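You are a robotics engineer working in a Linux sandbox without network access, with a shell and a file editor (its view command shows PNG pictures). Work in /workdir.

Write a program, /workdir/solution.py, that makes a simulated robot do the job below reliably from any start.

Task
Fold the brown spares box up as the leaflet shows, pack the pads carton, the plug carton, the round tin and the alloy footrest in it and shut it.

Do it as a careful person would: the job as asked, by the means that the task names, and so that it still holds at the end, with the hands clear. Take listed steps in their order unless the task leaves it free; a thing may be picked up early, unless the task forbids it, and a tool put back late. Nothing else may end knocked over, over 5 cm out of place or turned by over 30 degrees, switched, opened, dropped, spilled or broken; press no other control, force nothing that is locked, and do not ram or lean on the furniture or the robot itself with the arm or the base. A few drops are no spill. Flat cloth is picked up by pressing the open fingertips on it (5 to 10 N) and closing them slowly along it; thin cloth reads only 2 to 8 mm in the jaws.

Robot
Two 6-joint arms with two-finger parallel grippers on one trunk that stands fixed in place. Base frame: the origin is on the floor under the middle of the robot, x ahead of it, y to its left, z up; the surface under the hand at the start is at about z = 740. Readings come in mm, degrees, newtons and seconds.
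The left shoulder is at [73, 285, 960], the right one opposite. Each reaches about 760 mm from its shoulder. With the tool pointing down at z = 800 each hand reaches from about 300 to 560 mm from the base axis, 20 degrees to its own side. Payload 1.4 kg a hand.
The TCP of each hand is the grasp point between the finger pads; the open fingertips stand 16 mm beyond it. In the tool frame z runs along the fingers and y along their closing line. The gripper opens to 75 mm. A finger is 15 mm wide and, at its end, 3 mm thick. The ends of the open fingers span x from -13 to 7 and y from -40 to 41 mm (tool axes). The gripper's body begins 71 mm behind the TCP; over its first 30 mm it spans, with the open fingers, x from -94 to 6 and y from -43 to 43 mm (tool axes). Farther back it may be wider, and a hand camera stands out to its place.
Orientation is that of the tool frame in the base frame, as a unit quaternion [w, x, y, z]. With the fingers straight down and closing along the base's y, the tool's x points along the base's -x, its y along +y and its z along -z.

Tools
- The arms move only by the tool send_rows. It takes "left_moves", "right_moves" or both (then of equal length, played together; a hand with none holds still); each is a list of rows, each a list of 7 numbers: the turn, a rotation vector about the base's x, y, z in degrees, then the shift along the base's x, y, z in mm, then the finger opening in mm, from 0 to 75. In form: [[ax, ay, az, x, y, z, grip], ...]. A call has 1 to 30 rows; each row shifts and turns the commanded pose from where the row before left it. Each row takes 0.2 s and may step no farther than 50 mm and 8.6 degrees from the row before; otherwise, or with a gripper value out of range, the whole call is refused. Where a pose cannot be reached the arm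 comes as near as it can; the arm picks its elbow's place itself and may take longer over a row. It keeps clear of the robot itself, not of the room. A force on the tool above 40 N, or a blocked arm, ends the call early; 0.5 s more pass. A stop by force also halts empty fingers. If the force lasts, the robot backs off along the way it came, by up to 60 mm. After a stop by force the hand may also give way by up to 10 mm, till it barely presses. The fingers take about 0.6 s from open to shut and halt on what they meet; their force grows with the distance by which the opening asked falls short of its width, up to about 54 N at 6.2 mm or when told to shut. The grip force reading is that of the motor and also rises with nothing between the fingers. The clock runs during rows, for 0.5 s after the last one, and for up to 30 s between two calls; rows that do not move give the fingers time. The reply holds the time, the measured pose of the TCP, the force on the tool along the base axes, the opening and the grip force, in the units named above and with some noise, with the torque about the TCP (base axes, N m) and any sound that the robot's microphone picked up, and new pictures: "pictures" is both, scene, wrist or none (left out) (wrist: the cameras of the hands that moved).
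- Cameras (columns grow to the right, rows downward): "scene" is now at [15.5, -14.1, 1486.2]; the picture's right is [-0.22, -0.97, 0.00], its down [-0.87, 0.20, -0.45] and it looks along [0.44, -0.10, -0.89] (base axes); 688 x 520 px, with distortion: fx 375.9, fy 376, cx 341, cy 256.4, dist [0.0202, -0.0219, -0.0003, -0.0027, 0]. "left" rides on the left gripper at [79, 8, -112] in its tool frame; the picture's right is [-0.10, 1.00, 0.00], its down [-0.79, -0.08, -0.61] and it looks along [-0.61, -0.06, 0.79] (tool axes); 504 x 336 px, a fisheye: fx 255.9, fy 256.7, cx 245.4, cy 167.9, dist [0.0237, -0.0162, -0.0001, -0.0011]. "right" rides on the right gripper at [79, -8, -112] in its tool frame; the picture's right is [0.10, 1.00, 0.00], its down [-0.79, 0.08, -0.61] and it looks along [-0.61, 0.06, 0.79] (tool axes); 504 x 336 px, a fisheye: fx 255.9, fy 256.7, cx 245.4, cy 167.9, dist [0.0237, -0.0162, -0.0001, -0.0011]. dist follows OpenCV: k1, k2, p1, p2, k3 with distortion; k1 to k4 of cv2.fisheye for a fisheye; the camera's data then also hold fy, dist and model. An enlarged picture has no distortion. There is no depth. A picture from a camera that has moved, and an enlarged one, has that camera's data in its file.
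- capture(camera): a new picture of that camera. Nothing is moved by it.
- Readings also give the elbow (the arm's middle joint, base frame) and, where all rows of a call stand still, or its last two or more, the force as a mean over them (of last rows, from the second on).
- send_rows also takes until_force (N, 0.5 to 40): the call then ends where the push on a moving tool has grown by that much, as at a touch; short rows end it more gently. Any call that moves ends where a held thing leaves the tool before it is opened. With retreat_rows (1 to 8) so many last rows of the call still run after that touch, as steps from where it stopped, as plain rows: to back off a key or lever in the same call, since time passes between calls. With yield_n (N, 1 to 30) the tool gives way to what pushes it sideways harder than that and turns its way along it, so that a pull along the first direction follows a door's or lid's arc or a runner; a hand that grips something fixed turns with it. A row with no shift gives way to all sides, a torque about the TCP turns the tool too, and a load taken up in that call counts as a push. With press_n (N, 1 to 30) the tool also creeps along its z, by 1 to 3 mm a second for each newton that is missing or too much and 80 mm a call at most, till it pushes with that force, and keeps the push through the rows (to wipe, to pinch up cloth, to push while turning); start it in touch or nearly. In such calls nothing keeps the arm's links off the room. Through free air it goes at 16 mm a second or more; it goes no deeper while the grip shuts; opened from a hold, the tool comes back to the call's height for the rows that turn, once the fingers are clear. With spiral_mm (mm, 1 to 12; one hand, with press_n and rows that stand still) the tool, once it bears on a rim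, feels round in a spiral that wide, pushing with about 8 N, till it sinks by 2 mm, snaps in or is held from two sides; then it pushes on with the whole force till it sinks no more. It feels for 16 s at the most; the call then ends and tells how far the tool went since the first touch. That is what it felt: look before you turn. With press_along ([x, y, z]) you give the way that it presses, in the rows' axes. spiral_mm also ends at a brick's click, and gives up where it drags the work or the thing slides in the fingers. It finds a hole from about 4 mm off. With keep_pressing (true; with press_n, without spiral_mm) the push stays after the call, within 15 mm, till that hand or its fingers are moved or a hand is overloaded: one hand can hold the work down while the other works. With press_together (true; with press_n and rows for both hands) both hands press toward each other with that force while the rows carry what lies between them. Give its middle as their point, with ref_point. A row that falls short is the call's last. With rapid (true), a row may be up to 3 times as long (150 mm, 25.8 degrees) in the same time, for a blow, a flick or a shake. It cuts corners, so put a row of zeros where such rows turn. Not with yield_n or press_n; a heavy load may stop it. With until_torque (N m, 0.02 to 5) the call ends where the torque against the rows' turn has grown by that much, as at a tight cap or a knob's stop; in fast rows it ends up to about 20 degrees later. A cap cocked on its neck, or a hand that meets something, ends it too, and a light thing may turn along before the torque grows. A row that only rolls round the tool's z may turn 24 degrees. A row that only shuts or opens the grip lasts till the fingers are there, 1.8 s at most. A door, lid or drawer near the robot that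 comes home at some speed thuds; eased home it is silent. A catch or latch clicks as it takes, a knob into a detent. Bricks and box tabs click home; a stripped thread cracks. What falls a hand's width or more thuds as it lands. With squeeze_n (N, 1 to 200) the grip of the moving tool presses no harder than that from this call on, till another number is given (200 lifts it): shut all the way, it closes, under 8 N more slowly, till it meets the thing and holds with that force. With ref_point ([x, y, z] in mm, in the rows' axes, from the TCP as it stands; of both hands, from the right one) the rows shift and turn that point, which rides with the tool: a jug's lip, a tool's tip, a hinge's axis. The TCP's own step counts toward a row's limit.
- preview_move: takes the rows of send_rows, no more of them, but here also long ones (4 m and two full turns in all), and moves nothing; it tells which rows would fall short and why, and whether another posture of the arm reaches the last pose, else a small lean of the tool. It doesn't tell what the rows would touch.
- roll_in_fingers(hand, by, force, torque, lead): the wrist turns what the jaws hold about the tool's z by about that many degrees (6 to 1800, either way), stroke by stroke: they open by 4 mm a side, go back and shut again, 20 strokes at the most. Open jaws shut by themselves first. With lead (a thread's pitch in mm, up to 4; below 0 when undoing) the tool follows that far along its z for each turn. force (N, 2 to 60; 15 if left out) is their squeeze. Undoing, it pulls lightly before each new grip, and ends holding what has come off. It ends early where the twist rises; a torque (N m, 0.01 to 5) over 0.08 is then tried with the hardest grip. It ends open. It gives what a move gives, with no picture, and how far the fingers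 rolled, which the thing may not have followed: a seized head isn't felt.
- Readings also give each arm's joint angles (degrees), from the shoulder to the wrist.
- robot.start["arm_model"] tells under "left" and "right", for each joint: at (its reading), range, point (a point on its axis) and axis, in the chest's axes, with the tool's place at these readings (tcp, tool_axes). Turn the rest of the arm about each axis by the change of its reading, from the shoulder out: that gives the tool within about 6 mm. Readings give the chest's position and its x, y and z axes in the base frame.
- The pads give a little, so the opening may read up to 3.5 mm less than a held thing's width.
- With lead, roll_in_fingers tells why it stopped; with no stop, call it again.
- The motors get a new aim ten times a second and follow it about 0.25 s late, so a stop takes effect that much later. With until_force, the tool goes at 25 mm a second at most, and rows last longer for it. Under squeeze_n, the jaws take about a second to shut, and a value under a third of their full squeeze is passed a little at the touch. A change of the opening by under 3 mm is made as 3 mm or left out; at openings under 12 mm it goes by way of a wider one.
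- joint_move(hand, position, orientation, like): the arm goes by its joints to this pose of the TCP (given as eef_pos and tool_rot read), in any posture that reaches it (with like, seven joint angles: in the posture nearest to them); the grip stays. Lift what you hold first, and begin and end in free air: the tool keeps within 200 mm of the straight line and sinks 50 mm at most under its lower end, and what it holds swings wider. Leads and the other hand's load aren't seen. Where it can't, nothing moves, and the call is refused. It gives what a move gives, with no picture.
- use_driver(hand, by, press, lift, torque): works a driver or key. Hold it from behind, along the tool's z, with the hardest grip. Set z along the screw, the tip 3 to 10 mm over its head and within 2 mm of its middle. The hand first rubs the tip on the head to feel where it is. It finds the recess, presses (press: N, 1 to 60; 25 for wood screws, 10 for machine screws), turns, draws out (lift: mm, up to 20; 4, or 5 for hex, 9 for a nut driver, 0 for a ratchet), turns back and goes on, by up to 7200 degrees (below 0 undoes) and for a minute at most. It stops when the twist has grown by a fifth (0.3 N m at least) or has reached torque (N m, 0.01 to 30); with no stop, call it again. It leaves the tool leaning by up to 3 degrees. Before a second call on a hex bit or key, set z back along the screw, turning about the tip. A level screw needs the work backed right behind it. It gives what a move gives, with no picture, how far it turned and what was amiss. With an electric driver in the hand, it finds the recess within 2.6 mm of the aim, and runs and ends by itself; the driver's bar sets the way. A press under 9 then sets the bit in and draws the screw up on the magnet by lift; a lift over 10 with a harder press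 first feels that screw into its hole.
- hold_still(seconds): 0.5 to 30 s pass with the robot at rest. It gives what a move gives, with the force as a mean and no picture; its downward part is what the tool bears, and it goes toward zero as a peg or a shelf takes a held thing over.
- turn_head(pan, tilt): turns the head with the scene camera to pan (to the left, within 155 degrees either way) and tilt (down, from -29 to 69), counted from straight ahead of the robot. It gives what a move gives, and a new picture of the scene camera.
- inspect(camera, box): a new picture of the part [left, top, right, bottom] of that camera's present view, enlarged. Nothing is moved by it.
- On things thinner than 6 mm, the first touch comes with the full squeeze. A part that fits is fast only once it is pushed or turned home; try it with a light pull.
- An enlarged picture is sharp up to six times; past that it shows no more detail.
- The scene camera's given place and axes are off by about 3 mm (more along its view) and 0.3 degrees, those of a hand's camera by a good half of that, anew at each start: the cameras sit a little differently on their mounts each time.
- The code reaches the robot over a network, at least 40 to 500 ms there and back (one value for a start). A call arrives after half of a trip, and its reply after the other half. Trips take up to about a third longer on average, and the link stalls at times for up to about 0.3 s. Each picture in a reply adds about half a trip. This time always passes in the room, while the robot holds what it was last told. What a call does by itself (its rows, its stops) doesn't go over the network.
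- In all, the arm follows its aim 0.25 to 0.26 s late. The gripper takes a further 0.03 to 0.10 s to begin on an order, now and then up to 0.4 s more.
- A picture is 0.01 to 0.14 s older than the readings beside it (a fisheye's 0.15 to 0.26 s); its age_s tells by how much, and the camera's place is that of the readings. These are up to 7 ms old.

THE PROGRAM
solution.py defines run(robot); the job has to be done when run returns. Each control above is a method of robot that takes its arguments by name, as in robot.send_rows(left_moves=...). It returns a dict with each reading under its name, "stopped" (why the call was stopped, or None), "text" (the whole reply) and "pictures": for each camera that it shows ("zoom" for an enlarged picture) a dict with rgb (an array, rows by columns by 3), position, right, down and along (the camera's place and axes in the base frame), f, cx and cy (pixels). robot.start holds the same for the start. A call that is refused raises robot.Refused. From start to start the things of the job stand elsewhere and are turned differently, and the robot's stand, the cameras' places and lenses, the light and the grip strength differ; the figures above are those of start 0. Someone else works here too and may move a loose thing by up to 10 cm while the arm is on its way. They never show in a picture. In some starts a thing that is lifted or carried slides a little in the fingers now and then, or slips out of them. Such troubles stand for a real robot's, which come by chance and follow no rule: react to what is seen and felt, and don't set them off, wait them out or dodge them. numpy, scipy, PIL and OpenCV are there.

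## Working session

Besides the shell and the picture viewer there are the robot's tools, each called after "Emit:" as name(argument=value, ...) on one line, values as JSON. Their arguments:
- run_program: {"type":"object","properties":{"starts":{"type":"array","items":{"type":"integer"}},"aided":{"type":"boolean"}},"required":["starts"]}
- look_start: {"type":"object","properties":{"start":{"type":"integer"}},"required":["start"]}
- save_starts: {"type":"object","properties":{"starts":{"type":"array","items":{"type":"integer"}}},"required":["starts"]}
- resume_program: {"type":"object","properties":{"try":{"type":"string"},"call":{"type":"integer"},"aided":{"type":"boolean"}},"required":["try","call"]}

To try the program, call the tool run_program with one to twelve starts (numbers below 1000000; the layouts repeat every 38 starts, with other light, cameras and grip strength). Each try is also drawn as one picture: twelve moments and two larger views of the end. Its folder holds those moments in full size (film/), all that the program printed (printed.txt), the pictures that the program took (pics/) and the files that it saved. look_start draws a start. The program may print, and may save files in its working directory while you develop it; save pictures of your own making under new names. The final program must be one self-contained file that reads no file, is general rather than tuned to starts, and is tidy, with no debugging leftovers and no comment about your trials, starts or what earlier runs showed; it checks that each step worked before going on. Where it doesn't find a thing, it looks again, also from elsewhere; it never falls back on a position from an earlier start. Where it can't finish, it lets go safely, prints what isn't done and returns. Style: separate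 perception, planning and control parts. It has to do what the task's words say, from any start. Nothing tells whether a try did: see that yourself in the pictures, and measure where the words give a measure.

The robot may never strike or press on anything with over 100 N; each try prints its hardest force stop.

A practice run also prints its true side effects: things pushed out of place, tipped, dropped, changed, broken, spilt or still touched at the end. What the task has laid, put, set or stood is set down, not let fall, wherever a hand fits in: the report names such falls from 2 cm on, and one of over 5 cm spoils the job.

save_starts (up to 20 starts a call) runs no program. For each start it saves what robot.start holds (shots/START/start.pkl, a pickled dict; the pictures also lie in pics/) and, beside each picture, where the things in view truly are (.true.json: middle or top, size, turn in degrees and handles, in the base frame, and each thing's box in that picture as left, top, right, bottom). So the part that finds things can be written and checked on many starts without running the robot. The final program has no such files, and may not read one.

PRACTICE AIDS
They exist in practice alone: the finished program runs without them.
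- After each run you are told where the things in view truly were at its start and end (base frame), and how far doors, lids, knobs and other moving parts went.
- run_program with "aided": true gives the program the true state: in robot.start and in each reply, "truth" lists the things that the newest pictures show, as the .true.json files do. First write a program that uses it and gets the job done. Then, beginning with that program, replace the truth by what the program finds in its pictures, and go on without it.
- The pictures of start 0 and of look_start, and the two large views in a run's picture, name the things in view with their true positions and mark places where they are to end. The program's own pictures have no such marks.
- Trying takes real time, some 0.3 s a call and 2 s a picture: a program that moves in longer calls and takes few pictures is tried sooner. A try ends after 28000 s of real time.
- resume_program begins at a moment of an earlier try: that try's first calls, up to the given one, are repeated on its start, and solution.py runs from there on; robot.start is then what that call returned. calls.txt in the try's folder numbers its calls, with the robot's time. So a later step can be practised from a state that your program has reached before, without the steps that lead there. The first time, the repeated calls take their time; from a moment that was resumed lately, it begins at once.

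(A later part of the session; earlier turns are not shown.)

Emit:
run_program(starts=[104,87,76,85,106,79,97,88,93,81,90,112], aided=true)

```text
start 104: the program ran to its end; ended at 1080 s after 516 calls; force stops 1, the hardest at 40 N; side effects: none; picture: runs/069_start104/film.png
truly, at the start (base frame, mm): brown spares box middle [264.0, 195.0, 741.0], turned -35.0 degrees; pads carton middle [368.0, -101.0, 750.0], turned -39.0 degrees; brown spares box inside top [265.0, 197.0, 743.0], turned -35.0 degrees; plug carton middle [370.0, -209.0, 750.0], turned -57.0 degrees; round tin middle [284.0, -224.0, 750.0], turned 143.0 degrees; alloy footrest middle [498.0, -225.0, 750.0], turned 60.0 degrees; brown spares box right front ear middle [297.0, 36.0, 741.0], turned to -0.0 degrees (shut 90.0, open 0.0); brown spares box front wall middle [199.0, 102.0, 741.0], turned to -0.0 degrees (shut 90.0, open 0.0); brown spares box wall top middle [182.0, 78.0, 741.0], turned to -0.0 degrees (shut 90.0, open 0.0); brown spares box inner wall middle [165.0, 53.0, 741.0], turned to -0.0 degrees (shut 90.0, open 0.0); brown spares box right side middle [361.0, 128.0, 741.0], turned to 0.0 degrees (shut 90.0, open 0.0); brown spares box left side middle [167.0, 263.0, 741.0], turned to 0.0 degrees (shut 90.0, open 0.0); brown spares box right back ear middle [425.0, 220.0, 741.0], turned to 0.0 degrees (shut 90.0, open 0.0); brown spares box back wall middle [328.0, 288.0, 741.0], turned to -0.0 degrees (shut 90.0, open 0.0); brown spares box left back ear middle [231.0, 355.0, 741.0], turned to 0.0 degrees (shut 90.0, open 0.0); leaflet middle [624.0, 150.0, 873.0], turned -93.0 degrees
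truly, at the end (base frame, mm): brown spares box middle [373.0, -7.0, 741.0], turned 8.0 degrees; pads carton middle [279.0, -404.0, 750.0], turned -90.0 degrees; brown spares box inside top [373.0, -5.0, 743.0], turned 8.0 degrees; plug carton middle [353.0, -307.0, 750.0], turned 90.0 degrees; round tin middle [281.0, -304.0, 750.0], turned -171.0 degrees; alloy footrest middle [412.0, -307.0, 750.0], turned 89.0 degrees; brown spares box lid flap middle [326.0, 314.0, 742.0], turned to 0.1 degrees (shut 90.0, open 0.0); brown spares box left lid wing middle [234.0, 200.0, 742.0], turned to 0.5 degrees (shut 90.0, open 0.0); brown spares box lid middle [341.0, 212.0, 742.0], turned to -0.4 degrees (shut 90.0, open 0.0); brown spares box wall top middle [390.0, -125.0, 787.0], turned to 34.0 degrees (shut 90.0, open 0.0); brown spares box right lid wing middle [447.0, 231.0, 742.0], turned to 0.3 degrees (shut 90.0, open 0.0); brown spares box left front ear middle [319.0, -101.0, 773.0], turned to 86.4 degrees (shut 90.0, open 0.0)
truly, parts that move: brown spares box right front ear turns from 90 (shut) to 0 (open) degrees: -0 at the start, -24.9 to 162.4 on the way, 85.8 at the end; brown spares box front wall turns from 90 (shut) to 0 (open) degrees: -0 at the start, -0.5 to 91.5 on the way, 52.1 at the end; brown spares box wall top turns from 90 (shut) to 0 (open) degrees: -0 at the start, -0.5 to 60.9 on the way, 34 at the end; brown spares box inner wall turns from 90 (shut) to 0 (open) degrees: -0 at the start, -0 to 124 on the way, 73.5 at the end; brown spares box right side turns from 90 (shut) to 0 (open) degrees: 0 at the start, 0 to 147.3 on the way, 82.8 at the end; brown spares box left side turns from 90 (shut) to 0 (open) degrees: 0 at the start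, 0 to 144.9 on the way, 80.2 at the end; brown spares box right back ear turns from 90 (shut) to 0 (open) degrees: 0 at the start, -25.1 to 172.1 on the way, 93.3 at the end; brown spares box back wall turns from 90 (shut) to 0 (open) degrees: -0 at the start, -0.8 to 1.2 on the way, 0.3 at the end
Trouble: the front wall has not locked
Trouble: the front wall has not locked
Trouble: the front wall has not locked
Trouble: the front wall has not locked

start 87: the program ran to its end; ended at 959 s after 385 calls; force stops 0; side effects: none; picture: runs/069_start87/film.png
truly, at the start (base frame, mm): brown spares box middle [463.0, 238.0, 741.0], turned 21.0 degrees; pads carton middle [438.0, -195.0, 750.0], turned 180.0 degrees; brown spares box inside top [463.0, 240.0, 743.0], turned 21.0 degrees; plug carton middle [588.0, -53.0, 750.0], turned -23.0 degrees; round tin middle [432.0, -44.0, 750.0], turned -45.0 degrees; alloy footrest middle [694.0, -62.0, 750.0], turned 122.0 degrees; brown spares box left side middle [353.0, 195.0, 741.0], turned to 0.0 degrees (shut 90.0, open 0.0); brown spares box left front ear middle [394.0, 91.0, 741.0], turned to -0.0 degrees (shut 90.0, open 0.0); brown spares box left back ear middle [312.0, 300.0, 741.0], turned to 0.0 degrees (shut 90.0, open 0.0); brown spares box front wall middle [504.0, 132.0, 741.0], turned to -0.0 degrees (shut 90.0, open 0.0); brown spares box back wall middle [422.0, 344.0, 741.0], turned to -0.0 degrees (shut 90.0, open 0.0); brown spares box wall top middle [515.0, 105.0, 741.0], turned to -0.0 degrees (shut 90.0, open 0.0); brown spares box left lid wing middle [282.0, 409.0, 741.0], turned to 0.0 degrees (shut 90.0, open 0.0); brown spares box inner wall middle [526.0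, 77.0, 741.0], turned to -0.0 degrees (shut 90.0, open 0.0); brown spares box lid middle [383.0, 444.0, 741.0], turned to -0.0 degrees (shut 90.0, open 0.0); brown spares box right side middle [573.0, 281.0, 741.0], turned to -0.0 degrees (shut 90.0, open 0.0)
truly, at the end (base frame, mm): brown spares box middle [376.0, 47.0, 741.0], turned 0.0 degrees; pads carton middle [359.0, -313.0, 750.0], turned -90.0 degrees; brown spares box inside top [376.0, 49.0, 743.0], turned 0.0 degrees; plug carton middle [511.0, -296.0, 750.0], turned -89.0 degrees; round tin middle [442.0, -313.0, 750.0], turned 0.0 degrees; alloy footrest middle [471.0, -369.0, 750.0], turned -1.0 degrees; brown spares box lid flap middle [374.0, 372.0, 742.0], turned to 0.2 degrees (shut 90.0, open 0.0); brown spares box left lid wing middle [267.0, 271.0, 742.0], turned to 0.1 degrees (shut 90.0, open 0.0); brown spares box lid middle [375.0, 268.0, 742.0], turned to -0.2 degrees (shut 90.0, open 0.0); brown spares box right lid wing middle [483.0, 272.0, 742.0], turned to 0.2 degrees (shut 90.0, open 0.0)
truly, parts that move: brown spares box left side turns from 90 (shut) to 0 (open) degrees: 0 at the start, 0 to 144.7 on the way, 80.9 at the end; brown spares box left front ear turns from 90 (shut) to 0 (open) degrees: -0 at the start, -16.4 to 164.7 on the way, 86.3 at the end; brown spares box left back ear turns from 90 (shut) to 0 (open) degrees: 0 at the start, -16.6 to 172.1 on the way, 85.5 at the end; brown spares box front wall turns from 90 (shut) to 0 (open) degrees: -0 at the start, -0.5 to 13.7 on the way, 4.7 at the end; brown spares box back wall turns from 90 (shut) to 0 (open) degrees: -0 at the start, -1.1 to 1.1 on the way, 0.2 at the end; brown spares box wall top turns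 from 90 (shut) to 0 (open) degrees: -0 at the start, -0.5 to 10.4 on the way, 1.4 at the end; brown spares box left lid wing turns from 90 (shut) to 0 (open) degrees: 0 at the start, 0 to 0.1 on the way, 0.1 at the end; brown spares box inner wall turns from 90 (shut) to 0 (open) degrees: -0 at the start, -0 to 110.5 on the way, 54.6 at the end
Trouble: the front wall does not stay up
Trouble: the front wall does not stay up
Trouble: the front wall does not stay up
Trouble: the front wall does not stay up

start 76: the program ran to its end; ended at 320 s after 137 calls; force stops 0; side effects: none; picture: runs/069_start76/film.png
truly, at the start (base frame, mm): brown spares box middle [319.0, 23.0, 741.0], turned 41.0 degrees; pads carton middle [398.0, -225.0, 750.0], turned 61.0 degrees; brown spares box inside top [318.0, 25.0, 743.0], turned 41.0 degrees; plug carton middle [610.0, -132.0, 750.0], turned 32.0 degrees; round tin middle [360.0, -388.0, 750.0], turned -67.0 degrees; alloy footrest middle [300.0, -242.0, 750.0], turned -61.0 degrees; brown spares box back wall middle [245.0, 109.0, 741.0], turned to -0.0 degrees (shut 90.0, open 0.0); brown spares box left side middle [229.0, -53.0, 741.0], turned to 0.0 degrees (shut 90.0, open 0.0); brown spares box left back ear middle [156.0, 32.0, 741.0], turned to 0.0 degrees (shut 90.0, open 0.0); brown spares box right side middle [409.0, 100.0, 741.0], turned to -0.0 degrees (shut 90.0, open 0.0); brown spares box right back ear middle [335.0, 186.0, 741.0], turned to 0.0 degrees (shut 90.0, open 0.0); brown spares box front wall middle [392.0, -63.0, 741.0], turned to -0.0 degrees (shut 90.0, open 0.0); brown spares box lid middle [175.0, 192.0, 741.0], turned to -0.0 degrees (shut 90.0, open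 0.0); brown spares box left front ear middle [302.0, -139.0, 741.0], turned to -0.0 degrees (shut 90.0, open 0.0); brown spares box wall top middle [412.0, -86.0, 741.0], turned to -0.0 degrees (shut 90.0, open 0.0); brown spares box right front ear middle [482.0, 14.0, 741.0], turned to -0.0 degrees (shut 90.0, open 0.0)
truly, at the end (base frame, mm): brown spares box middle [373.0, 107.0, 741.0], turned 45.0 degrees; pads carton middle [279.0, -415.0, 750.0], turned 90.0 degrees; brown spares box inside top [371.0, 108.0, 743.0], turned 45.0 degrees; plug carton middle [361.0, -315.0, 750.0], turned 28.0 degrees; round tin middle [360.0, -388.0, 750.0], turned -67.0 degrees; alloy footrest middle [274.0, -309.0, 750.0], turned 89.0 degrees; brown spares box right lid wing middle [290.0, 342.0, 742.0], turned to 0.0 degrees (shut 90.0, open 0.0); brown spares box lid flap middle [143.0, 336.0, 742.0], turned to 0.0 degrees (shut 90.0, open 0.0); brown spares box lid middle [216.0, 263.0, 741.0], turned to -0.0 degrees (shut 90.0, open 0.0); brown spares box right back ear middle [376.0, 270.0, 742.0], turned to 0.3 degrees (shut 90.0, open 0.0); brown spares box back wall middle [292.0, 187.0, 741.0], turned to -0.0 degrees (shut 90.0, open 0.0); brown spares box left lid wing middle [138.0, 190.0, 742.0], turned to 0.0 degrees (shut 90.0, open 0.0)
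truly, parts that move: brown spares box back wall turns from 90 (shut) to 0 (open) degrees: -0 at the start, -0 to -0 on the way, -0 at the end; brown spares box left side turns from 90 (shut) to 0 (open) degrees: 0 at the start, 0 to 0.1 on the way, 0.1 at the end; brown spares box left back ear turns from 90 (shut) to 0 (open) degrees: 0 at the start, 0 to 0.2 on the way, 0.2 at the end; brown spares box right side turns from 90 (shut) to 0 (open) degrees: -0 at the start, -0 to 0.3 on the way, 0.3 at the end; brown spares box right back ear turns from 90 (shut) to 0 (open) degrees: 0 at the start, 0 to 0.3 on the way, 0.3 at the end; brown spares box front wall turns from 90 (shut) to 0 (open) degrees: -0 at the start, -0 to -0 on the way, 0 at the end; brown spares box lid turns from 90 (shut) to 0 (open) degrees: -0 at the start, -0 to -0 on the way, -0 at the end; brown spares box left front ear turns from 90 (shut) to 0 (open) degrees: -0 at the start, -0 to -0 on the way, -0 at the end
Trouble: the left arm was stopped on its way
Trouble: the left arm was stopped on its way
Trouble: the left arm was stopped on its way
Trouble: the left arm was stopped on its way

start 85: the program ran to its end; ended at 1578 s after 658 calls; force stops 1, the hardest at 40 N; side effects: none; picture: runs/069_start85/film.png
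truly, at the start (base frame, mm): brown spares box middle [323.0, 225.0, 741.0], turned 34.0 degrees; pads carton middle [515.0, -135.0, 750.0], turned 49.0 degrees; brown spares box inside top [322.0, 226.0, 743.0], turned 34.0 degrees; plug carton middle [357.0, -74.0, 750.0], turned -63.0 degrees; round tin middle [190.0, -83.0, 750.0], turned 75.0 degrees; alloy footrest middle [267.0, -331.0, 750.0], turned 43.0 degrees; brown spares box left front ear middle [289.0, 65.0, 741.0], turned to -0.0 degrees (shut 90.0, open 0.0); brown spares box left side middle [225.0, 158.0, 741.0], turned to 0.0 degrees (shut 90.0, open 0.0); brown spares box front wall middle [387.0, 131.0, 741.0], turned to -0.0 degrees (shut 90.0, open 0.0); brown spares box wall top middle [404.0, 107.0, 741.0], turned to -0.0 degrees (shut 90.0, open 0.0); brown spares box inner wall middle [420.0, 83.0, 741.0], turned to -0.0 degrees (shut 90.0, open 0.0); brown spares box left back ear middle [162.0, 251.0, 741.0], turned to 0.0 degrees (shut 90.0, open 0.0); brown spares box back wall middle [259.0, 318.0, 741.0], turned to -0.0 degrees (shut 90.0, open 0.0); brown spares box right front ear middle [484.0, 199.0, 741.0], turned to -0.0 degrees (shut 90.0, open 0.0); brown spares box right side middle [420.0, 292.0, 741.0], turned to -0.0 degrees (shut 90.0, open 0.0); brown spares box left lid wing middle [107.0, 350.0, 741.0], turned to 0.0 degrees (shut 90.0, open 0.0)
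truly, at the end (base frame, mm): brown spares box middle [380.0, -87.0, 741.0], turned -4.0 degrees; brown spares box inside top [380.0, -85.0, 743.0], turned -4.0 degrees; plug carton middle [430.0, -84.0, 753.0], turned 86.0 degrees; round tin middle [373.0, -122.0, 753.0], turned 177.0 degrees; alloy footrest middle [325.0, -77.0, 753.0], turned 86.0 degrees; brown spares box wall top middle [375.0, -170.0, 795.0], turned to 87.0 degrees (shut 90.0, open 0.0); brown spares box front wall middle [375.0, -174.0, 768.0], turned to 89.5 degrees (shut 90.0, open 0.0); brown spares box inner wall middle [375.0, -167.0, 769.0], turned to 92.2 degrees (shut 90.0, open 0.0); brown spares box lid flap middle [375.0, -162.0, 770.0], turned to 86.7 degrees (shut 90.0, open 0.0)
truly, parts that move: brown spares box left front ear turns from 90 (shut) to 0 (open) degrees: -0 at the start, -16 to 164.6 on the way, 89.6 at the end; brown spares box left side turns from 90 (shut) to 0 (open) degrees: 0 at the start, 0 to 144.4 on the way, 89.6 at the end; brown spares box front wall turns from 90 (shut) to 0 (open) degrees: -0 at the start, -0.6 to 90.6 on the way, 89.5 at the end; brown spares box wall top turns from 90 (shut) to 0 (open) degrees: -0 at the start, -0.7 to 89.2 on the way, 87 at the end; brown spares box inner wall turns from 90 (shut) to 0 (open) degrees: -0 at the start, -0 to 123.2 on the way, 92.2 at the end; brown spares box left back ear turns from 90 (shut) to 0 (open) degrees: 0 at the start, -16.1 to 172 on the way, 90.7 at the end; brown spares box back wall turns from 90 (shut) to 0 (open) degrees: -0 at the start, -1.3 to 90.5 on the way, 87.8 at the end; brown spares box right front ear turns from 90 (shut) to 0 (open) degrees: -0 at the start, -25.7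 to 159.2 on the way, 89.6 at the end

start 106: the program ran to its end; ended at 1645 s after 607 calls; force stops 1, the hardest at 40 N; side effects: none; picture: runs/069_start106/film.png
truly, at the start (base frame, mm): brown spares box middle [495.0, 243.0, 741.0], turned 13.0 degrees; pads carton middle [367.0, -264.0, 750.0], turned -161.0 degrees; brown spares box inside top [495.0, 245.0, 743.0], turned 13.0 degrees; plug carton middle [490.0, -50.0, 750.0], turned -165.0 degrees; round tin middle [212.0, -34.0, 750.0], turned 155.0 degrees; alloy footrest middle [390.0, -15.0, 750.0], turned 122.0 degrees; brown spares box left side middle [380.0, 217.0, 741.0], turned to 0.0 degrees (shut 90.0, open 0.0); brown spares box left front ear middle [406.0, 107.0, 741.0], turned to -0.0 degrees (shut 90.0, open 0.0); brown spares box left back ear middle [355.0, 326.0, 741.0], turned to 0.0 degrees (shut 90.0, open 0.0); brown spares box front wall middle [521.0, 133.0, 741.0], turned to -0.0 degrees (shut 90.0, open 0.0); brown spares box back wall middle [470.0, 353.0, 741.0], turned to -0.0 degrees (shut 90.0, open 0.0); brown spares box wall top middle [527.0, 104.0, 741.0], turned to -0.0 degrees (shut 90.0, open 0.0); brown spares box inner wall middle [534.0, 75.0, 741.0], turned to -0.0 degrees (shut 90.0, open 0.0); brown spares box left lid wing middle [340.0, 438.0, 741.0], turned to 0.0 degrees (shut 90.0, open 0.0); brown spares box right side middle [610.0, 270.0, 741.0], turned to 0.0 degrees (shut 90.0, open 0.0); brown spares box lid middle [446.0, 459.0, 741.0], turned to 0.0 degrees (shut 90.0, open 0.0)
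truly, at the end (base frame, mm): brown spares box middle [379.0, -84.0, 741.0], turned -7.0 degrees; pads carton middle [381.0, -51.0, 753.0], turned 83.0 degrees; brown spares box inside top [379.0, -83.0, 743.0], turned -7.0 degrees; round tin middle [372.0, -117.0, 753.0], turned -128.0 degrees; alloy footrest middle [327.0, -65.0, 753.0], turned 84.0 degrees; brown spares box wall top middle [369.0, -167.0, 795.0], turned to 86.3 degrees (shut 90.0, open 0.0); brown spares box front wall middle [369.0, -170.0, 768.0], turned to 89.5 degrees (shut 90.0, open 0.0); brown spares box inner wall middle [370.0, -163.0, 769.0], turned to 92.9 degrees (shut 90.0, open 0.0); brown spares box lid flap middle [370.0, -159.0, 769.0], turned to 86.7 degrees (shut 90.0, open 0.0)
truly, parts that move: brown spares box left side turns from 90 (shut) to 0 (open) degrees: 0 at the start, 0 to 145.1 on the way, 89.7 at the end; brown spares box left front ear turns from 90 (shut) to 0 (open) degrees: -0 at the start, -17.5 to 165.4 on the way, 89.6 at the end; brown spares box left back ear turns from 90 (shut) to 0 (open) degrees: 0 at the start, -17.6 to 172 on the way, 93.2 at the end; brown spares box front wall turns from 90 (shut) to 0 (open) degrees: -0 at the start, -0.5 to 90.6 on the way, 89.5 at the end; brown spares box back wall turns from 90 (shut) to 0 (open) degrees: -0 at the start, -1.5 to 90.6 on the way, 88.1 at the end; brown spares box wall top turns from 90 (shut) to 0 (open) degrees: -0 at the start, -0.6 to 88.5 on the way, 86.3 at the end; brown spares box inner wall turns from 90 (shut) to 0 (open) degrees: -0 at the start, -0 to 122.8 on the way, 92.9 at the end; brown spares box left lid wing turns from 90 (shut) to 0 (open) degrees: 0 at the start, 0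 to 172 on the way, 96.2 at the end

start 79: the program ran to its end; ended at 1401 s after 586 calls; force stops 2, the hardest at 40 N; side effects: none; picture: runs/069_start79/film.png
truly, at the start (base frame, mm): brown spares box middle [324.0, 182.0, 741.0], turned 18.0 degrees; pads carton middle [223.0, -91.0, 750.0], turned -31.0 degrees; brown spares box inside top [323.0, 184.0, 743.0], turned 18.0 degrees; plug carton middle [388.0, -351.0, 750.0], turned 80.0 degrees; round tin middle [346.0, -237.0, 750.0], turned -93.0 degrees; alloy footrest middle [509.0, -5.0, 750.0], turned -169.0 degrees; brown spares box inner wall middle [376.0, 18.0, 741.0], turned to -0.0 degrees (shut 90.0, open 0.0); brown spares box left side middle [211.0, 146.0, 741.0], turned to 0.0 degrees (shut 90.0, open 0.0); brown spares box left front ear middle [245.0, 39.0, 741.0], turned to -0.0 degrees (shut 90.0, open 0.0); brown spares box wall top middle [367.0, 46.0, 741.0], turned to -0.0 degrees (shut 90.0, open 0.0); brown spares box front wall middle [358.0, 74.0, 741.0], turned to -0.0 degrees (shut 90.0, open 0.0); brown spares box left back ear middle [177.0, 253.0, 741.0], turned to 0.0 degrees (shut 90.0, open 0.0); brown spares box back wall middle [289.0, 290.0, 741.0], turned to -0.0 degrees (shut 90.0, open 0.0); brown spares box right side middle [436.0, 218.0, 741.0], turned to 0.0 degrees (shut 90.0, open 0.0); brown spares box right front ear middle [470.0, 111.0, 741.0], turned to -0.0 degrees (shut 90.0, open 0.0); brown spares box right back ear middle [402.0, 325.0, 741.0], turned to 0.0 degrees (shut 90.0, open 0.0)
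truly, at the end (base frame, mm): brown spares box middle [370.0, -87.0, 741.0], turned -4.0 degrees; pads carton middle [373.0, -53.0, 753.0], turned -95.0 degrees; brown spares box inside top [370.0, -85.0, 743.0], turned -4.0 degrees; plug carton middle [423.0, -86.0, 753.0], turned 85.0 degrees; round tin middle [365.0, -124.0, 753.0], turned -7.0 degrees; brown spares box wall top middle [364.0, -170.0, 795.0], turned to 87.7 degrees (shut 90.0, open 0.0); brown spares box front wall middle [364.0, -174.0, 768.0], turned to 89.5 degrees (shut 90.0, open 0.0); brown spares box inner wall middle [364.0, -167.0, 769.0], turned to 91.5 degrees (shut 90.0, open 0.0); brown spares box lid flap middle [365.0, -163.0, 766.0], turned to 86.3 degrees (shut 90.0, open 0.0)
truly, parts that move: brown spares box inner wall turns from 90 (shut) to 0 (open) degrees: -0 at the start, -0 to 124 on the way, 91.5 at the end; brown spares box left side turns from 90 (shut) to 0 (open) degrees: 0 at the start, 0 to 144.6 on the way, 89.6 at the end; brown spares box left front ear turns from 90 (shut) to 0 (open) degrees: -0 at the start, -16.6 to 164.2 on the way, 89.6 at the end; brown spares box wall top turns from 90 (shut) to 0 (open) degrees: -0 at the start, -0.5 to 89.3 on the way, 87.7 at the end; brown spares box front wall turns from 90 (shut) to 0 (open) degrees: -0 at the start, -0.5 to 90.6 on the way, 89.5 at the end; brown spares box left back ear turns from 90 (shut) to 0 (open) degrees: 0 at the start, -16.7 to 172 on the way, 89.5 at the end; brown spares box back wall turns from 90 (shut) to 0 (open) degrees: -0 at the start, -1.5 to 90.5 on the way, 88.7 at the end; brown spares box right side turns from 90 (shut) to 0 (open) degrees: 0 at the start, 0 to 148 on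 the way, 89.6 at the end

start 97: the program ran to its end; ended at 1037 s after 416 calls; force stops 1, the hardest at 40 N; side effects: spares box right dust is still touched; picture: runs/069_start97/film.png
truly, at the start (base frame, mm): brown spares box middle [427.0, 180.0, 741.0], turned -3.0 degrees; pads carton middle [227.0, -84.0, 750.0], turned -137.0 degrees; brown spares box inside top [428.0, 181.0, 743.0], turned -3.0 degrees; plug carton middle [406.0, -86.0, 750.0], turned 154.0 degrees; round tin middle [430.0, -205.0, 750.0], turned -76.0 degrees; alloy footrest middle [304.0, -225.0, 750.0], turned -31.0 degrees; brown spares box left front ear middle [304.0, 73.0, 741.0], turned to -0.0 degrees (shut 90.0, open 0.0); brown spares box left side middle [309.0, 185.0, 741.0], turned to 0.0 degrees (shut 90.0, open 0.0); brown spares box front wall middle [422.0, 66.0, 741.0], turned to -0.0 degrees (shut 90.0, open 0.0); brown spares box wall top middle [421.0, 37.0, 741.0], turned to -0.0 degrees (shut 90.0, open 0.0); brown spares box inner wall middle [419.0, 7.0, 741.0], turned to -0.0 degrees (shut 90.0, open 0.0); brown spares box left back ear middle [315.0, 298.0, 741.0], turned to 0.0 degrees (shut 90.0, open 0.0); brown spares box back wall middle [433.0, 293.0, 741.0], turned to -0.0 degrees (shut 90.0, open 0.0); brown spares box right front ear middle [540.0, 61.0, 741.0], turned to -0.0 degrees (shut 90.0, open 0.0); brown spares box right side middle [546.0, 174.0, 741.0], turned to 0.0 degrees (shut 90.0, open 0.0); brown spares box left lid wing middle [331.0, 409.0, 741.0], turned to 0.0 degrees (shut 90.0, open 0.0)
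truly, at the end (base frame, mm): brown spares box middle [480.0, 473.0, 866.0], turned 86.0 degrees; pads carton middle [357.0, -308.0, 750.0], turned 89.0 degrees; brown spares box inside top [478.0, 471.0, 867.0], turned 86.0 degrees; plug carton middle [426.0, -309.0, 750.0], turned -90.0 degrees; round tin middle [283.0, -417.0, 750.0], turned -30.0 degrees; alloy footrest middle [286.0, -303.0, 750.0], turned -90.0 degrees; brown spares box right lid wing middle [262.0, 524.0, 971.0], turned to 44.7 degrees (shut 90.0, open 0.0); brown spares box lid middle [260.0, 464.0, 888.0], turned to -3.3 degrees (shut 90.0, open 0.0); brown spares box lid flap middle [169.0, 450.0, 907.0], turned to 59.6 degrees (shut 90.0, open 0.0); brown spares box right back ear middle [406.0, 491.0, 938.0], turned to 95.2 degrees (shut 90.0, open 0.0); brown spares box back wall middle [368.0, 466.0, 880.0], turned to -1.5 degrees (shut 90.0, open 0.0); brown spares box left lid wing middle [252.0, 389.0, 811.0], turned to 1.2 degrees (shut 90.0, open 0.0); brown spares box left back ear middle [391.0, 403.0, 850.0], turned to 75.7 degrees (shut 90.0, open 0.0); brown spares box right side middle [487.0, 516.0, 950.0], turned to 91.4 degrees (shut 90.0, open 0.0); brown spares box left side middle [480.0, 390.0, 818.0], turned to 89.1 degrees (shut 90.0, open 0.0); brown spares box right front ear middle [569.0, 502.0, 918.0], turned to 89.6 degrees (shut 90.0, open 0.0)
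truly, parts that move: brown spares box left front ear turns from 90 (shut) to 0 (open) degrees: -0 at the start, -16.9 to 165.9 on the way, 89.6 at the end; brown spares box left side turns from 90 (shut) to 0 (open) degrees: 0 at the start, 0 to 144.7 on the way, 89.1 at the end; brown spares box front wall turns from 90 (shut) to 0 (open) degrees: -0 at the start, -0.5 to 91 on the way, 89.5 at the end; brown spares box wall top turns from 90 (shut) to 0 (open) degrees: -0 at the start, -0.7 to 89.1 on the way, 88.1 at the end; brown spares box inner wall turns from 90 (shut) to 0 (open) degrees: -0 at the start, -0 to 123.8 on the way, 91.1 at the end; brown spares box left back ear turns from 90 (shut) to 0 (open) degrees: 0 at the start, -17 to 172.1 on the way, 75.7 at the end; brown spares box back wall turns from 90 (shut) to 0 (open) degrees: -0 at the start, -1.5 to 5.4 on the way, -1.5 at the end; brown spares box right front ear turns from 90 (shut) to 0 (open) degrees: -0 at the start, -26.8 to 162.6 on the way, 89.6 at the end
Trouble: the box is not seen clearly
Trouble: the left arm cannot reach [404. 753. 828.]
Trouble: the left arm cannot reach [404. 753. 828.]
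Trouble: the left arm cannot reach [404. 752. 828.]

start 88: the program ran to its end; ended at 1791 s after 728 calls; force stops 1, the hardest at 40 N; side effects: none; picture: runs/069_start88/film.png
truly, at the start (base frame, mm): brown spares box middle [294.0, 140.0, 741.0], turned 7.0 degrees; pads carton middle [371.0, -294.0, 750.0], turned -49.0 degrees; brown spares box inside top [294.0, 142.0, 743.0], turned 7.0 degrees; plug carton middle [308.0, -140.0, 750.0], turned 78.0 degrees; round tin middle [384.0, -160.0, 750.0], turned -23.0 degrees; alloy footrest middle [477.0, -71.0, 750.0], turned 111.0 degrees; brown spares box front wall middle [309.0, 27.0, 741.0], turned to -0.0 degrees (shut 90.0, open 0.0); brown spares box right side middle [411.0, 155.0, 741.0], turned to 0.0 degrees (shut 90.0, open 0.0); brown spares box wall top middle [312.0, -2.0, 741.0], turned to -0.0 degrees (shut 90.0, open 0.0); brown spares box back wall middle [280.0, 252.0, 741.0], turned to -0.0 degrees (shut 90.0, open 0.0); brown spares box left side middle [177.0, 125.0, 741.0], turned to 0.0 degrees (shut 90.0, open 0.0); brown spares box right front ear middle [425.0, 43.0, 741.0], turned to -0.0 degrees (shut 90.0, open 0.0); brown spares box inner wall middle [316.0, -31.0, 741.0], turned to -0.0 degrees (shut 90.0, open 0.0); brown spares box left front ear middle [191.0, 13.0, 741.0], turned to -0.0 degrees (shut 90.0, open 0.0); brown spares box right back ear middle [397.0, 266.0, 741.0], turned to 0.0 degrees (shut 90.0, open 0.0); brown spares box left back ear middle [163.0, 236.0, 741.0], turned to 0.0 degrees (shut 90.0, open 0.0)
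truly, at the end (base frame, mm): brown spares box middle [383.0, -86.0, 741.0], turned -3.0 degrees; pads carton middle [380.0, -45.0, 753.0], turned -93.0 degrees; brown spares box inside top [383.0, -84.0, 743.0], turned -3.0 degrees; plug carton middle [435.0, -81.0, 753.0], turned 87.0 degrees; alloy footrest middle [328.0, -74.0, 753.0], turned 88.0 degrees; brown spares box wall top middle [379.0, -170.0, 795.0], turned to 86.1 degrees (shut 90.0, open 0.0); brown spares box front wall middle [379.0, -173.0, 768.0], turned to 89.5 degrees (shut 90.0, open 0.0); brown spares box inner wall middle [379.0, -166.0, 769.0], turned to 93.1 degrees (shut 90.0, open 0.0); brown spares box lid flap middle [380.0, -161.0, 769.0], turned to 86.5 degrees (shut 90.0, open 0.0)
truly, parts that move: brown spares box front wall turns from 90 (shut) to 0 (open) degrees: -0 at the start, -0.5 to 91.1 on the way, 89.5 at the end; brown spares box right side turns from 90 (shut) to 0 (open) degrees: 0 at the start, 0 to 147.9 on the way, 89.7 at the end; brown spares box wall top turns from 90 (shut) to 0 (open) degrees: -0 at the start, -0.8 to 88.5 on the way, 86.1 at the end; brown spares box back wall turns from 90 (shut) to 0 (open) degrees: -0 at the start, -1.1 to 90.5 on the way, 87.9 at the end; brown spares box left side turns from 90 (shut) to 0 (open) degrees: 0 at the start, 0 to 144.4 on the way, 89.6 at the end; brown spares box right front ear turns from 90 (shut) to 0 (open) degrees: -0 at the start, -27.9 to 163.1 on the way, 89.6 at the end; brown spares box inner wall turns from 90 (shut) to 0 (open) degrees: -0 at the start, -0 to 124 on the way, 93.1 at the end; brown spares box left front ear turns from 90 (shut) to 0 (open) degrees: -0 at the start, -15.5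 to 165.2 on the way, 89.6 at the end
Trouble: the front wall has not locked
Trouble: the front wall has not locked

start 93: the program ran to its end; ended at 1547 s after 611 calls; force stops 2, the hardest at 40 N; side effects: none; picture: runs/069_start93/film.png
truly, at the start (base frame, mm): brown spares box middle [477.0, 208.0, 741.0], turned -29.0 degrees; pads carton middle [471.0, -54.0, 750.0], turned -72.0 degrees; brown spares box inside top [477.0, 209.0, 743.0], turned -29.0 degrees; plug carton middle [433.0, -215.0, 750.0], turned -10.0 degrees; round tin middle [339.0, -184.0, 750.0], turned -19.0 degrees; alloy footrest middle [565.0, -193.0, 750.0], turned -24.0 degrees; brown spares box left front ear middle [319.0, 167.0, 741.0], turned to -0.0 degrees (shut 90.0, open 0.0); brown spares box inner wall middle [392.0, 57.0, 741.0], turned to -0.0 degrees (shut 90.0, open 0.0); brown spares box wall top middle [407.0, 83.0, 741.0], turned to -0.0 degrees (shut 90.0, open 0.0); brown spares box front wall middle [421.0, 109.0, 741.0], turned to -0.0 degrees (shut 90.0, open 0.0); brown spares box left side middle [373.0, 265.0, 741.0], turned to 0.0 degrees (shut 90.0, open 0.0); brown spares box right front ear middle [525.0, 52.0, 741.0], turned to -0.0 degrees (shut 90.0, open 0.0); brown spares box left back ear middle [428.0, 363.0, 741.0], turned to 0.0 degrees (shut 90.0, open 0.0); brown spares box right side middle [580.0, 150.0, 741.0], turned to 0.0 degrees (shut 90.0, open 0.0); brown spares box back wall middle [532.0, 306.0, 741.0], turned to -0.0 degrees (shut 90.0, open 0.0)
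truly, at the end (base frame, mm): brown spares box middle [382.0, -85.0, 741.0], turned -1.0 degrees; brown spares box inside top [382.0, -83.0, 743.0], turned -1.0 degrees; plug carton middle [434.0, -80.0, 753.0], turned -92.0 degrees; round tin middle [376.0, -120.0, 753.0], turned 70.0 degrees; alloy footrest middle [327.0, -78.0, 753.0], turned 88.0 degrees; brown spares box left front ear middle [318.0, -167.0, 768.0], turned to 89.6 degrees (shut 90.0, open 0.0); brown spares box wall top middle [381.0, -168.0, 795.0], turned to 85.7 degrees (shut 90.0, open 0.0); brown spares box front wall middle [381.0, -171.0, 768.0], turned to 89.5 degrees (shut 90.0, open 0.0); brown spares box inner wall middle [381.0, -164.0, 769.0], turned to 93.5 degrees (shut 90.0, open 0.0); brown spares box lid flap middle [381.0, -160.0, 770.0], turned to 86.9 degrees (shut 90.0, open 0.0)
truly, parts that move: brown spares box left front ear turns from 90 (shut) to 0 (open) degrees: -0 at the start, -17.1 to 165.2 on the way, 89.6 at the end; brown spares box inner wall turns from 90 (shut) to 0 (open) degrees: -0 at the start, -0 to 124.7 on the way, 93.5 at the end; brown spares box wall top turns from 90 (shut) to 0 (open) degrees: -0 at the start, -0.6 to 87.7 on the way, 85.7 at the end; brown spares box front wall turns from 90 (shut) to 0 (open) degrees: -0 at the start, -0.5 to 91 on the way, 89.5 at the end; brown spares box left side turns from 90 (shut) to 0 (open) degrees: 0 at the start, 0 to 144.9 on the way, 89.5 at the end; brown spares box right front ear turns from 90 (shut) to 0 (open) degrees: -0 at the start, -27.5 to 163.9 on the way, 89.6 at the end; brown spares box left back ear turns from 90 (shut) to 0 (open) degrees: 0 at the start, -17.2 to 172.1 on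 the way, 91.9 at the end; brown spares box right side turns from 90 (shut) to 0 (open) degrees: 0 at the start, 0 to 147.9 on the way, 89.6 at the end

start 81: the program ran to its end; ended at 306 s after 113 calls; force stops 0; side effects: none; picture: runs/069_start81/film.png
truly, at the start (base frame, mm): brown spares box middle [340.0, 229.0, 741.0], turned 14.0 degrees; pads carton middle [372.0, -17.0, 750.0], turned -172.0 degrees; brown spares box inside top [339.0, 231.0, 743.0], turned 14.0 degrees; plug carton middle [533.0, -28.0, 750.0], turned 40.0 degrees; round tin middle [299.0, -187.0, 750.0], turned 71.0 degrees; alloy footrest middle [430.0, -141.0, 750.0], turned -157.0 degrees; brown spares box left side middle [225.0, 201.0, 741.0], turned to 0.0 degrees (shut 90.0, open 0.0); brown spares box left front ear middle [252.0, 92.0, 741.0], turned to -0.0 degrees (shut 90.0, open 0.0); brown spares box front wall middle [367.0, 119.0, 741.0], turned to -0.0 degrees (shut 90.0, open 0.0); brown spares box wall top middle [374.0, 90.0, 741.0], turned to -0.0 degrees (shut 90.0, open 0.0); brown spares box inner wall middle [381.0, 61.0, 741.0], turned to -0.0 degrees (shut 90.0, open 0.0); brown spares box left back ear middle [199.0, 310.0, 741.0], turned to 0.0 degrees (shut 90.0, open 0.0); brown spares box back wall middle [313.0, 339.0, 741.0], turned to -0.0 degrees (shut 90.0, open 0.0); brown spares box right side middle [455.0, 257.0, 741.0], turned to -0.0 degrees (shut 90.0, open 0.0); brown spares box right front ear middle [481.0, 147.0, 741.0], turned to -0.0 degrees (shut 90.0, open 0.0); brown spares box right back ear middle [428.0, 366.0, 741.0], turned to 0.0 degrees (shut 90.0, open 0.0)
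truly, at the end (base frame, mm): brown spares box middle [378.0, 133.0, 742.0], turned 7.0 degrees; pads carton middle [413.0, -309.0, 750.0], turned 89.0 degrees; brown spares box inside top [378.0, 135.0, 743.0], turned 7.0 degrees; plug carton middle [483.0, -311.0, 750.0], turned 89.0 degrees; round tin middle [280.0, -300.0, 750.0], turned 117.0 degrees; alloy footrest middle [352.0, -302.0, 750.0], turned 90.0 degrees; brown spares box lid flap middle [338.0, 455.0, 742.0], turned to 0.0 degrees (shut 90.0, open 0.0); brown spares box left lid wing middle [243.0, 343.0, 742.0], turned to 0.1 degrees (shut 90.0, open 0.0); brown spares box lid middle [351.0, 353.0, 741.0], turned to -0.0 degrees (shut 90.0, open 0.0); brown spares box right lid wing middle [457.0, 370.0, 742.0], turned to 0.1 degrees (shut 90.0, open 0.0); brown spares box left back ear middle [247.0, 230.0, 742.0], turned to 0.3 degrees (shut 90.0, open 0.0); brown spares box back wall middle [364.0, 246.0, 741.0], turned to 0.0 degrees (shut 90.0, open 0.0); brown spares box right back ear middle [481.0, 260.0, 742.0], turned to 0.2 degrees (shut 90.0, open 0.0)
truly, parts that move: brown spares box left side turns from 90 (shut) to 0 (open) degrees: 0 at the start, 0 to 0.3 on the way, 0.3 at the end; brown spares box left front ear turns from 90 (shut) to 0 (open) degrees: -0 at the start, -0 to 0.3 on the way, 0.3 at the end; brown spares box front wall turns from 90 (shut) to 0 (open) degrees: -0 at the start, -0 to 0.2 on the way, -0 at the end; brown spares box wall top turns from 90 (shut) to 0 (open) degrees: -0 at the start, -0 to 0.2 on the way, 0.2 at the end; brown spares box inner wall turns from 90 (shut) to 0 (open) degrees: -0 at the start, -0 to -0 on the way, -0 at the end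; brown spares box left back ear turns from 90 (shut) to 0 (open) degrees: 0 at the start, 0 to 0.3 on the way, 0.3 at the end; brown spares box back wall turns from 90 (shut) to 0 (open) degrees: -0 at the start, -0 to -0 on the way, 0 at the end; brown spares box right side turns from 90 (shut) to 0 (open) degrees: -0 at the start, -0 to 0.2 on the way, 0.2 at the end
Trouble: the left arm cannot reach [403. -44. 812.]
Trouble: the left arm cannot reach [405. -42. 812.]
Trouble: the left arm cannot reach [403. -42. 812.]
Trouble: the left arm cannot reach [403. -42. 812.]

start 90: the program ran to its end; ended at 1666 s after 738 calls; force stops 1, the hardest at 40 N; side effects: none; picture: runs/069_start90/film.png
truly, at the start (base frame, mm): brown spares box middle [307.0, 89.0, 741.0], turned -30.0 degrees; pads carton middle [472.0, -78.0, 750.0], turned 4.0 degrees; brown spares box inside top [307.0, 91.0, 743.0], turned -30.0 degrees; plug carton middle [562.0, -166.0, 750.0], turned 111.0 degrees; round tin middle [473.0, -200.0, 750.0], turned 160.0 degrees; alloy footrest middle [296.0, -133.0, 750.0], turned 42.0 degrees; brown spares box left side middle [204.0, 147.0, 741.0], turned to 0.0 degrees (shut 90.0, open 0.0); brown spares box right front ear middle [354.0, -67.0, 741.0], turned to -0.0 degrees (shut 90.0, open 0.0); brown spares box front wall middle [251.0, -9.0, 741.0], turned to -0.0 degrees (shut 90.0, open 0.0); brown spares box left front ear middle [148.0, 49.0, 741.0], turned to -0.0 degrees (shut 90.0, open 0.0); brown spares box wall top middle [236.0, -35.0, 741.0], turned to -0.0 degrees (shut 90.0, open 0.0); brown spares box back wall middle [362.0, 188.0, 741.0], turned to -0.0 degrees (shut 90.0, open 0.0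); brown spares box inner wall middle [221.0, -61.0, 741.0], turned to -0.0 degrees (shut 90.0, open 0.0); brown spares box left back ear middle [259.0, 245.0, 741.0], turned to 0.0 degrees (shut 90.0, open 0.0); brown spares box right side middle [409.0, 31.0, 741.0], turned to 0.0 degrees (shut 90.0, open 0.0); brown spares box right back ear middle [465.0, 129.0, 741.0], turned to 0.0 degrees (shut 90.0, open 0.0)
truly, at the end (base frame, mm): brown spares box middle [380.0, -79.0, 741.0], turned -4.0 degrees; pads carton middle [379.0, -49.0, 753.0], turned 85.0 degrees; brown spares box inside top [380.0, -77.0, 743.0], turned -4.0 degrees; plug carton middle [429.0, -78.0, 753.0], turned 86.0 degrees; round tin middle [372.0, -116.0, 763.0], turned -116.0 degrees; alloy footrest middle [323.0, -71.0, 753.0], turned 85.0 degrees; brown spares box wall top middle [374.0, -162.0, 795.0], turned to 86.0 degrees (shut 90.0, open 0.0); brown spares box front wall middle [374.0, -165.0, 768.0], turned to 89.5 degrees (shut 90.0, open 0.0); brown spares box inner wall middle [374.0, -158.0, 769.0], turned to 93.2 degrees (shut 90.0, open 0.0); brown spares box lid flap middle [374.0, -154.0, 768.0], turned to 86.3 degrees (shut 90.0, open 0.0)
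truly, parts that move: brown spares box left side turns from 90 (shut) to 0 (open) degrees: 0 at the start, 0 to 144.5 on the way, 89.7 at the end; brown spares box right front ear turns from 90 (shut) to 0 (open) degrees: -0 at the start, -26.8 to 159.5 on the way, 89.6 at the end; brown spares box front wall turns from 90 (shut) to 0 (open) degrees: -0 at the start, -0.6 to 91.6 on the way, 89.5 at the end; brown spares box left front ear turns from 90 (shut) to 0 (open) degrees: -0 at the start, -16.4 to 165.2 on the way, 89.6 at the end; brown spares box wall top turns from 90 (shut) to 0 (open) degrees: -0 at the start, -0.7 to 88.3 on the way, 86 at the end; brown spares box back wall turns from 90 (shut) to 0 (open) degrees: -0 at the start, -1.5 to 90.6 on the way, 88 at the end; brown spares box inner wall turns from 90 (shut) to 0 (open) degrees: -0 at the start, -0 to 125.6 on the way, 93.2 at the end; brown spares box left back ear turns from 90 (shut) to 0 (open) degrees: 0 at the start, -16.5 to 172.1 on the way, 92.3 at the end
Trouble: the near_wing panel does not stay up

start 112: the program ran to its end; ended at 1635 s after 679 calls; force stops 1, the hardest at 40 N; side effects: none; picture: runs/069_start112/film.png
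truly, at the start (base frame, mm): brown spares box middle [365.0, 196.0, 741.0], turned -33.0 degrees; pads carton middle [502.0, -96.0, 750.0], turned -180.0 degrees; brown spares box inside top [366.0, 198.0, 743.0], turned -33.0 degrees; plug carton middle [351.0, -197.0, 750.0], turned 45.0 degrees; round tin middle [512.0, -172.0, 750.0], turned 93.0 degrees; alloy footrest middle [618.0, 22.0, 750.0], turned -85.0 degrees; brown spares box front wall middle [303.0, 102.0, 741.0], turned to -0.0 degrees (shut 90.0, open 0.0); brown spares box wall top middle [287.0, 77.0, 741.0], turned to -0.0 degrees (shut 90.0, open 0.0); brown spares box inner wall middle [270.0, 52.0, 741.0], turned to -0.0 degrees (shut 90.0, open 0.0); brown spares box left front ear middle [205.0, 167.0, 741.0], turned to -0.0 degrees (shut 90.0, open 0.0); brown spares box left side middle [267.0, 261.0, 741.0], turned to 0.0 degrees (shut 90.0, open 0.0); brown spares box right front ear middle [402.0, 37.0, 741.0], turned to -0.0 degrees (shut 90.0, open 0.0); brown spares box right side middle [464.0, 131.0, 741.0], turned to 0.0 degrees (shut 90.0, open 0.0); brown spares box back wall middle [428.0, 291.0, 741.0], turned to -0.0 degrees (shut 90.0, open 0.0); brown spares box left back ear middle [329.0, 355.0, 741.0], turned to 0.0 degrees (shut 90.0, open 0.0); brown spares box right back ear middle [526.0, 225.0, 741.0], turned to 0.0 degrees (shut 90.0, open 0.0)
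truly, at the end (base frame, mm): brown spares box middle [382.0, -86.0, 741.0], turned -6.0 degrees; brown spares box inside top [382.0, -84.0, 743.0], turned -6.0 degrees; plug carton middle [435.0, -86.0, 753.0], turned 84.0 degrees; round tin middle [376.0, -122.0, 753.0], turned 177.0 degrees; alloy footrest middle [327.0, -76.0, 753.0], turned 83.0 degrees; brown spares box wall top middle [373.0, -169.0, 795.0], turned to 87.6 degrees (shut 90.0, open 0.0); brown spares box front wall middle [373.0, -172.0, 768.0], turned to 89.5 degrees (shut 90.0, open 0.0); brown spares box inner wall middle [374.0, -165.0, 769.0], turned to 91.6 degrees (shut 90.0, open 0.0); brown spares box lid flap middle [374.0, -161.0, 770.0], turned to 87.1 degrees (shut 90.0, open 0.0)
truly, parts that move: brown spares box front wall turns from 90 (shut) to 0 (open) degrees: -0 at the start, -0.6 to 91.2 on the way, 89.5 at the end; brown spares box wall top turns from 90 (shut) to 0 (open) degrees: -0 at the start, -1.2 to 89 on the way, 87.6 at the end; brown spares box inner wall turns from 90 (shut) to 0 (open) degrees: -0 at the start, -0 to 123.6 on the way, 91.6 at the end; brown spares box left front ear turns from 90 (shut) to 0 (open) degrees: -0 at the start, -17 to 165.3 on the way, 89.6 at the end; brown spares box left side turns from 90 (shut) to 0 (open) degrees: 0 at the start, 0 to 144.8 on the way, 89.6 at the end; brown spares box right front ear turns from 90 (shut) to 0 (open) degrees: -0 at the start, -26.1 to 160.7 on the way, 89.6 at the end; brown spares box right side turns from 90 (shut) to 0 (open) degrees: 0 at the start, 0 to 147.5 on the way, 89.7 at the end; brown spares box back wall turns from 90 (shut) to 0 (open) degrees: -0 at the start, -1 to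 90.6 on the way, 88 at the end
```

```bash
cd /workdir; cat tmp/sum.sh; tmp/sum.sh 069
```

```text
#!/bin/bash
for d in /workdir/runs/$1_start*; do echo "$(basename $d) ck $(grep CHECKPOINT $d/log.txt | tail -1 | cut -d' ' -f2-) t $(tail -1 $d/log.txt | cut -d']' -f1) oh $(grep overhang $d/log.txt | awk '{printf "%s ",$2}')"; awk '/^STEP/{s=$2" "$3" "$4" "$5} /TROUBLE|GAVE|REFUSED|OUT OF|thud/{print "     ["s"] "$0}' $d/log.txt | cut -c1-130 | uniq -c; done
069_start104 ck 7 308 t [1079.1 oh 63.9 63.5 63.3 63.5 
      1      [fold the near side] OUT OF REACH ["row 7 (row 7: the arm would meet the robot's body; short by 5.0 mm and 1.0 degrees)"]
      1      [fold the near side] OUT OF REACH ["row 7 (row 7: the arm would meet the robot's body; short by 7.0 mm and 1.0 degrees)"]
      4      [roll the front wall] TROUBLE the front wall has not locked
      1      [roll the front wall] GAVE UP roll the front wall and lock it
069_start106 ck 17 607 t [1642.6 oh 0.0 0.0 0.0 
069_start112 ck 17 679 t [1633.5 oh 0.0 0.0 0.0 
069_start76 ck 2 40 t [319.8 oh 
      1      [lay the blank out] OUT OF REACH ['row 11 (row 11: the arm would meet the other arm; short by 26.0 mm and 5.0 degrees)']
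      1      [lay the blank out] REFUSED it found no way there; nothing moved
      1      [lay the blank out] TROUBLE the left arm was stopped on its way
      1      [lay the blank out] REFUSED it found no way there; nothing moved
      1      [lay the blank out] OUT OF REACH ['row 11 (row 11: the arm would meet the other arm; short by 26.0 mm and 5.0 degrees)']
      1      [lay the blank out] REFUSED it found no way there; nothing moved
      1      [lay the blank out] TROUBLE the left arm was stopped on its way
      2      [lay the blank out] REFUSED it found no way there; nothing moved
      1      [lay the blank out] OUT OF REACH ['row 11 (row 11: the arm would meet the other arm; short by 24.0 mm and 4.0 degrees)']
      1      [lay the blank out] TROUBLE the left arm was stopped on its way
      1      [lay the blank out] REFUSED it found no way there; nothing moved
      1      [lay the blank out] OUT OF REACH ['row 11 (row 11: the arm would meet the other arm; short by 24.0 mm and 4.0 degrees)']
      1      [lay the blank out] REFUSED it found no way there; nothing moved
      1      [lay the blank out] TROUBLE the left arm was stopped on its way
      1      [lay the blank out] GAVE UP lay the blank out
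      1      [lay the blank out] REFUSED it found no way there; nothing moved
069_start79 ck 17 586 t [1399.8 oh 0.0 0.0 0.0 
069_start81 ck 3 86 t [306.2 oh 
      1      [work the inner wall's] TROUBLE the left arm cannot reach [403. -44. 812.]
      1      [work the inner wall's] TROUBLE the left arm cannot reach [405. -42. 812.]
      2      [work the inner wall's] TROUBLE the left arm cannot reach [403. -42. 812.]
      1      [work the inner wall's] GAVE UP work the inner wall's crease
069_start85 ck 17 658 t [1576.7 oh 0.0 0.0 0.0 
      1      [clear the bench 38.7] OUT OF REACH ["row 6 (row 6: the arm would meet the robot's body; short by 4.0 mm and 1.0 degrees)"]
069_start87 ck 7 313 t [958.5 oh 
      4      [roll the front wall] TROUBLE the front wall does not stay up
      1      [roll the front wall] GAVE UP roll the front wall and lock it
069_start88 ck 17 728 t [1789.0 oh 63.4 62.1 0.0 0.0 0.0 
      1      [fold the near side] OUT OF REACH ["row 6 (row 6: the arm would meet the robot's body; short by 3.0 mm and 1.0 degrees)"]
      2      [roll the front wall] TROUBLE the front wall has not locked
069_start90 ck 17 738 t [1665.3 oh 0.0 0.0 0.0 
      1      [fold the near side] OUT OF REACH ["row 7 (row 7: the arm would meet the robot's body; short by 6.0 mm and 1.0 degrees)"]
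      1      [fold the near side] OUT OF REACH ["row 7 (row 7: the arm would meet the robot's body; short by 2.0 mm and 0.0 degrees)"]
      1      [fold the lid's near] TROUBLE the near_wing panel does not stay up
069_start93 ck 17 611 t [1545.5 oh 0.0 0.9 0.0 
069_start97 ck 9 357 t [1024.4 oh 0.0 
      1      [fold the lid's far] TROUBLE the box is not seen clearly
      2      [fold the lid's far] TROUBLE the left arm cannot reach [404. 753. 828.]
      1      [fold the lid's far] TROUBLE the left arm cannot reach [404. 752. 828.]
      1      [fold the lid's far] GAVE UP fold the lid's far wing up
```

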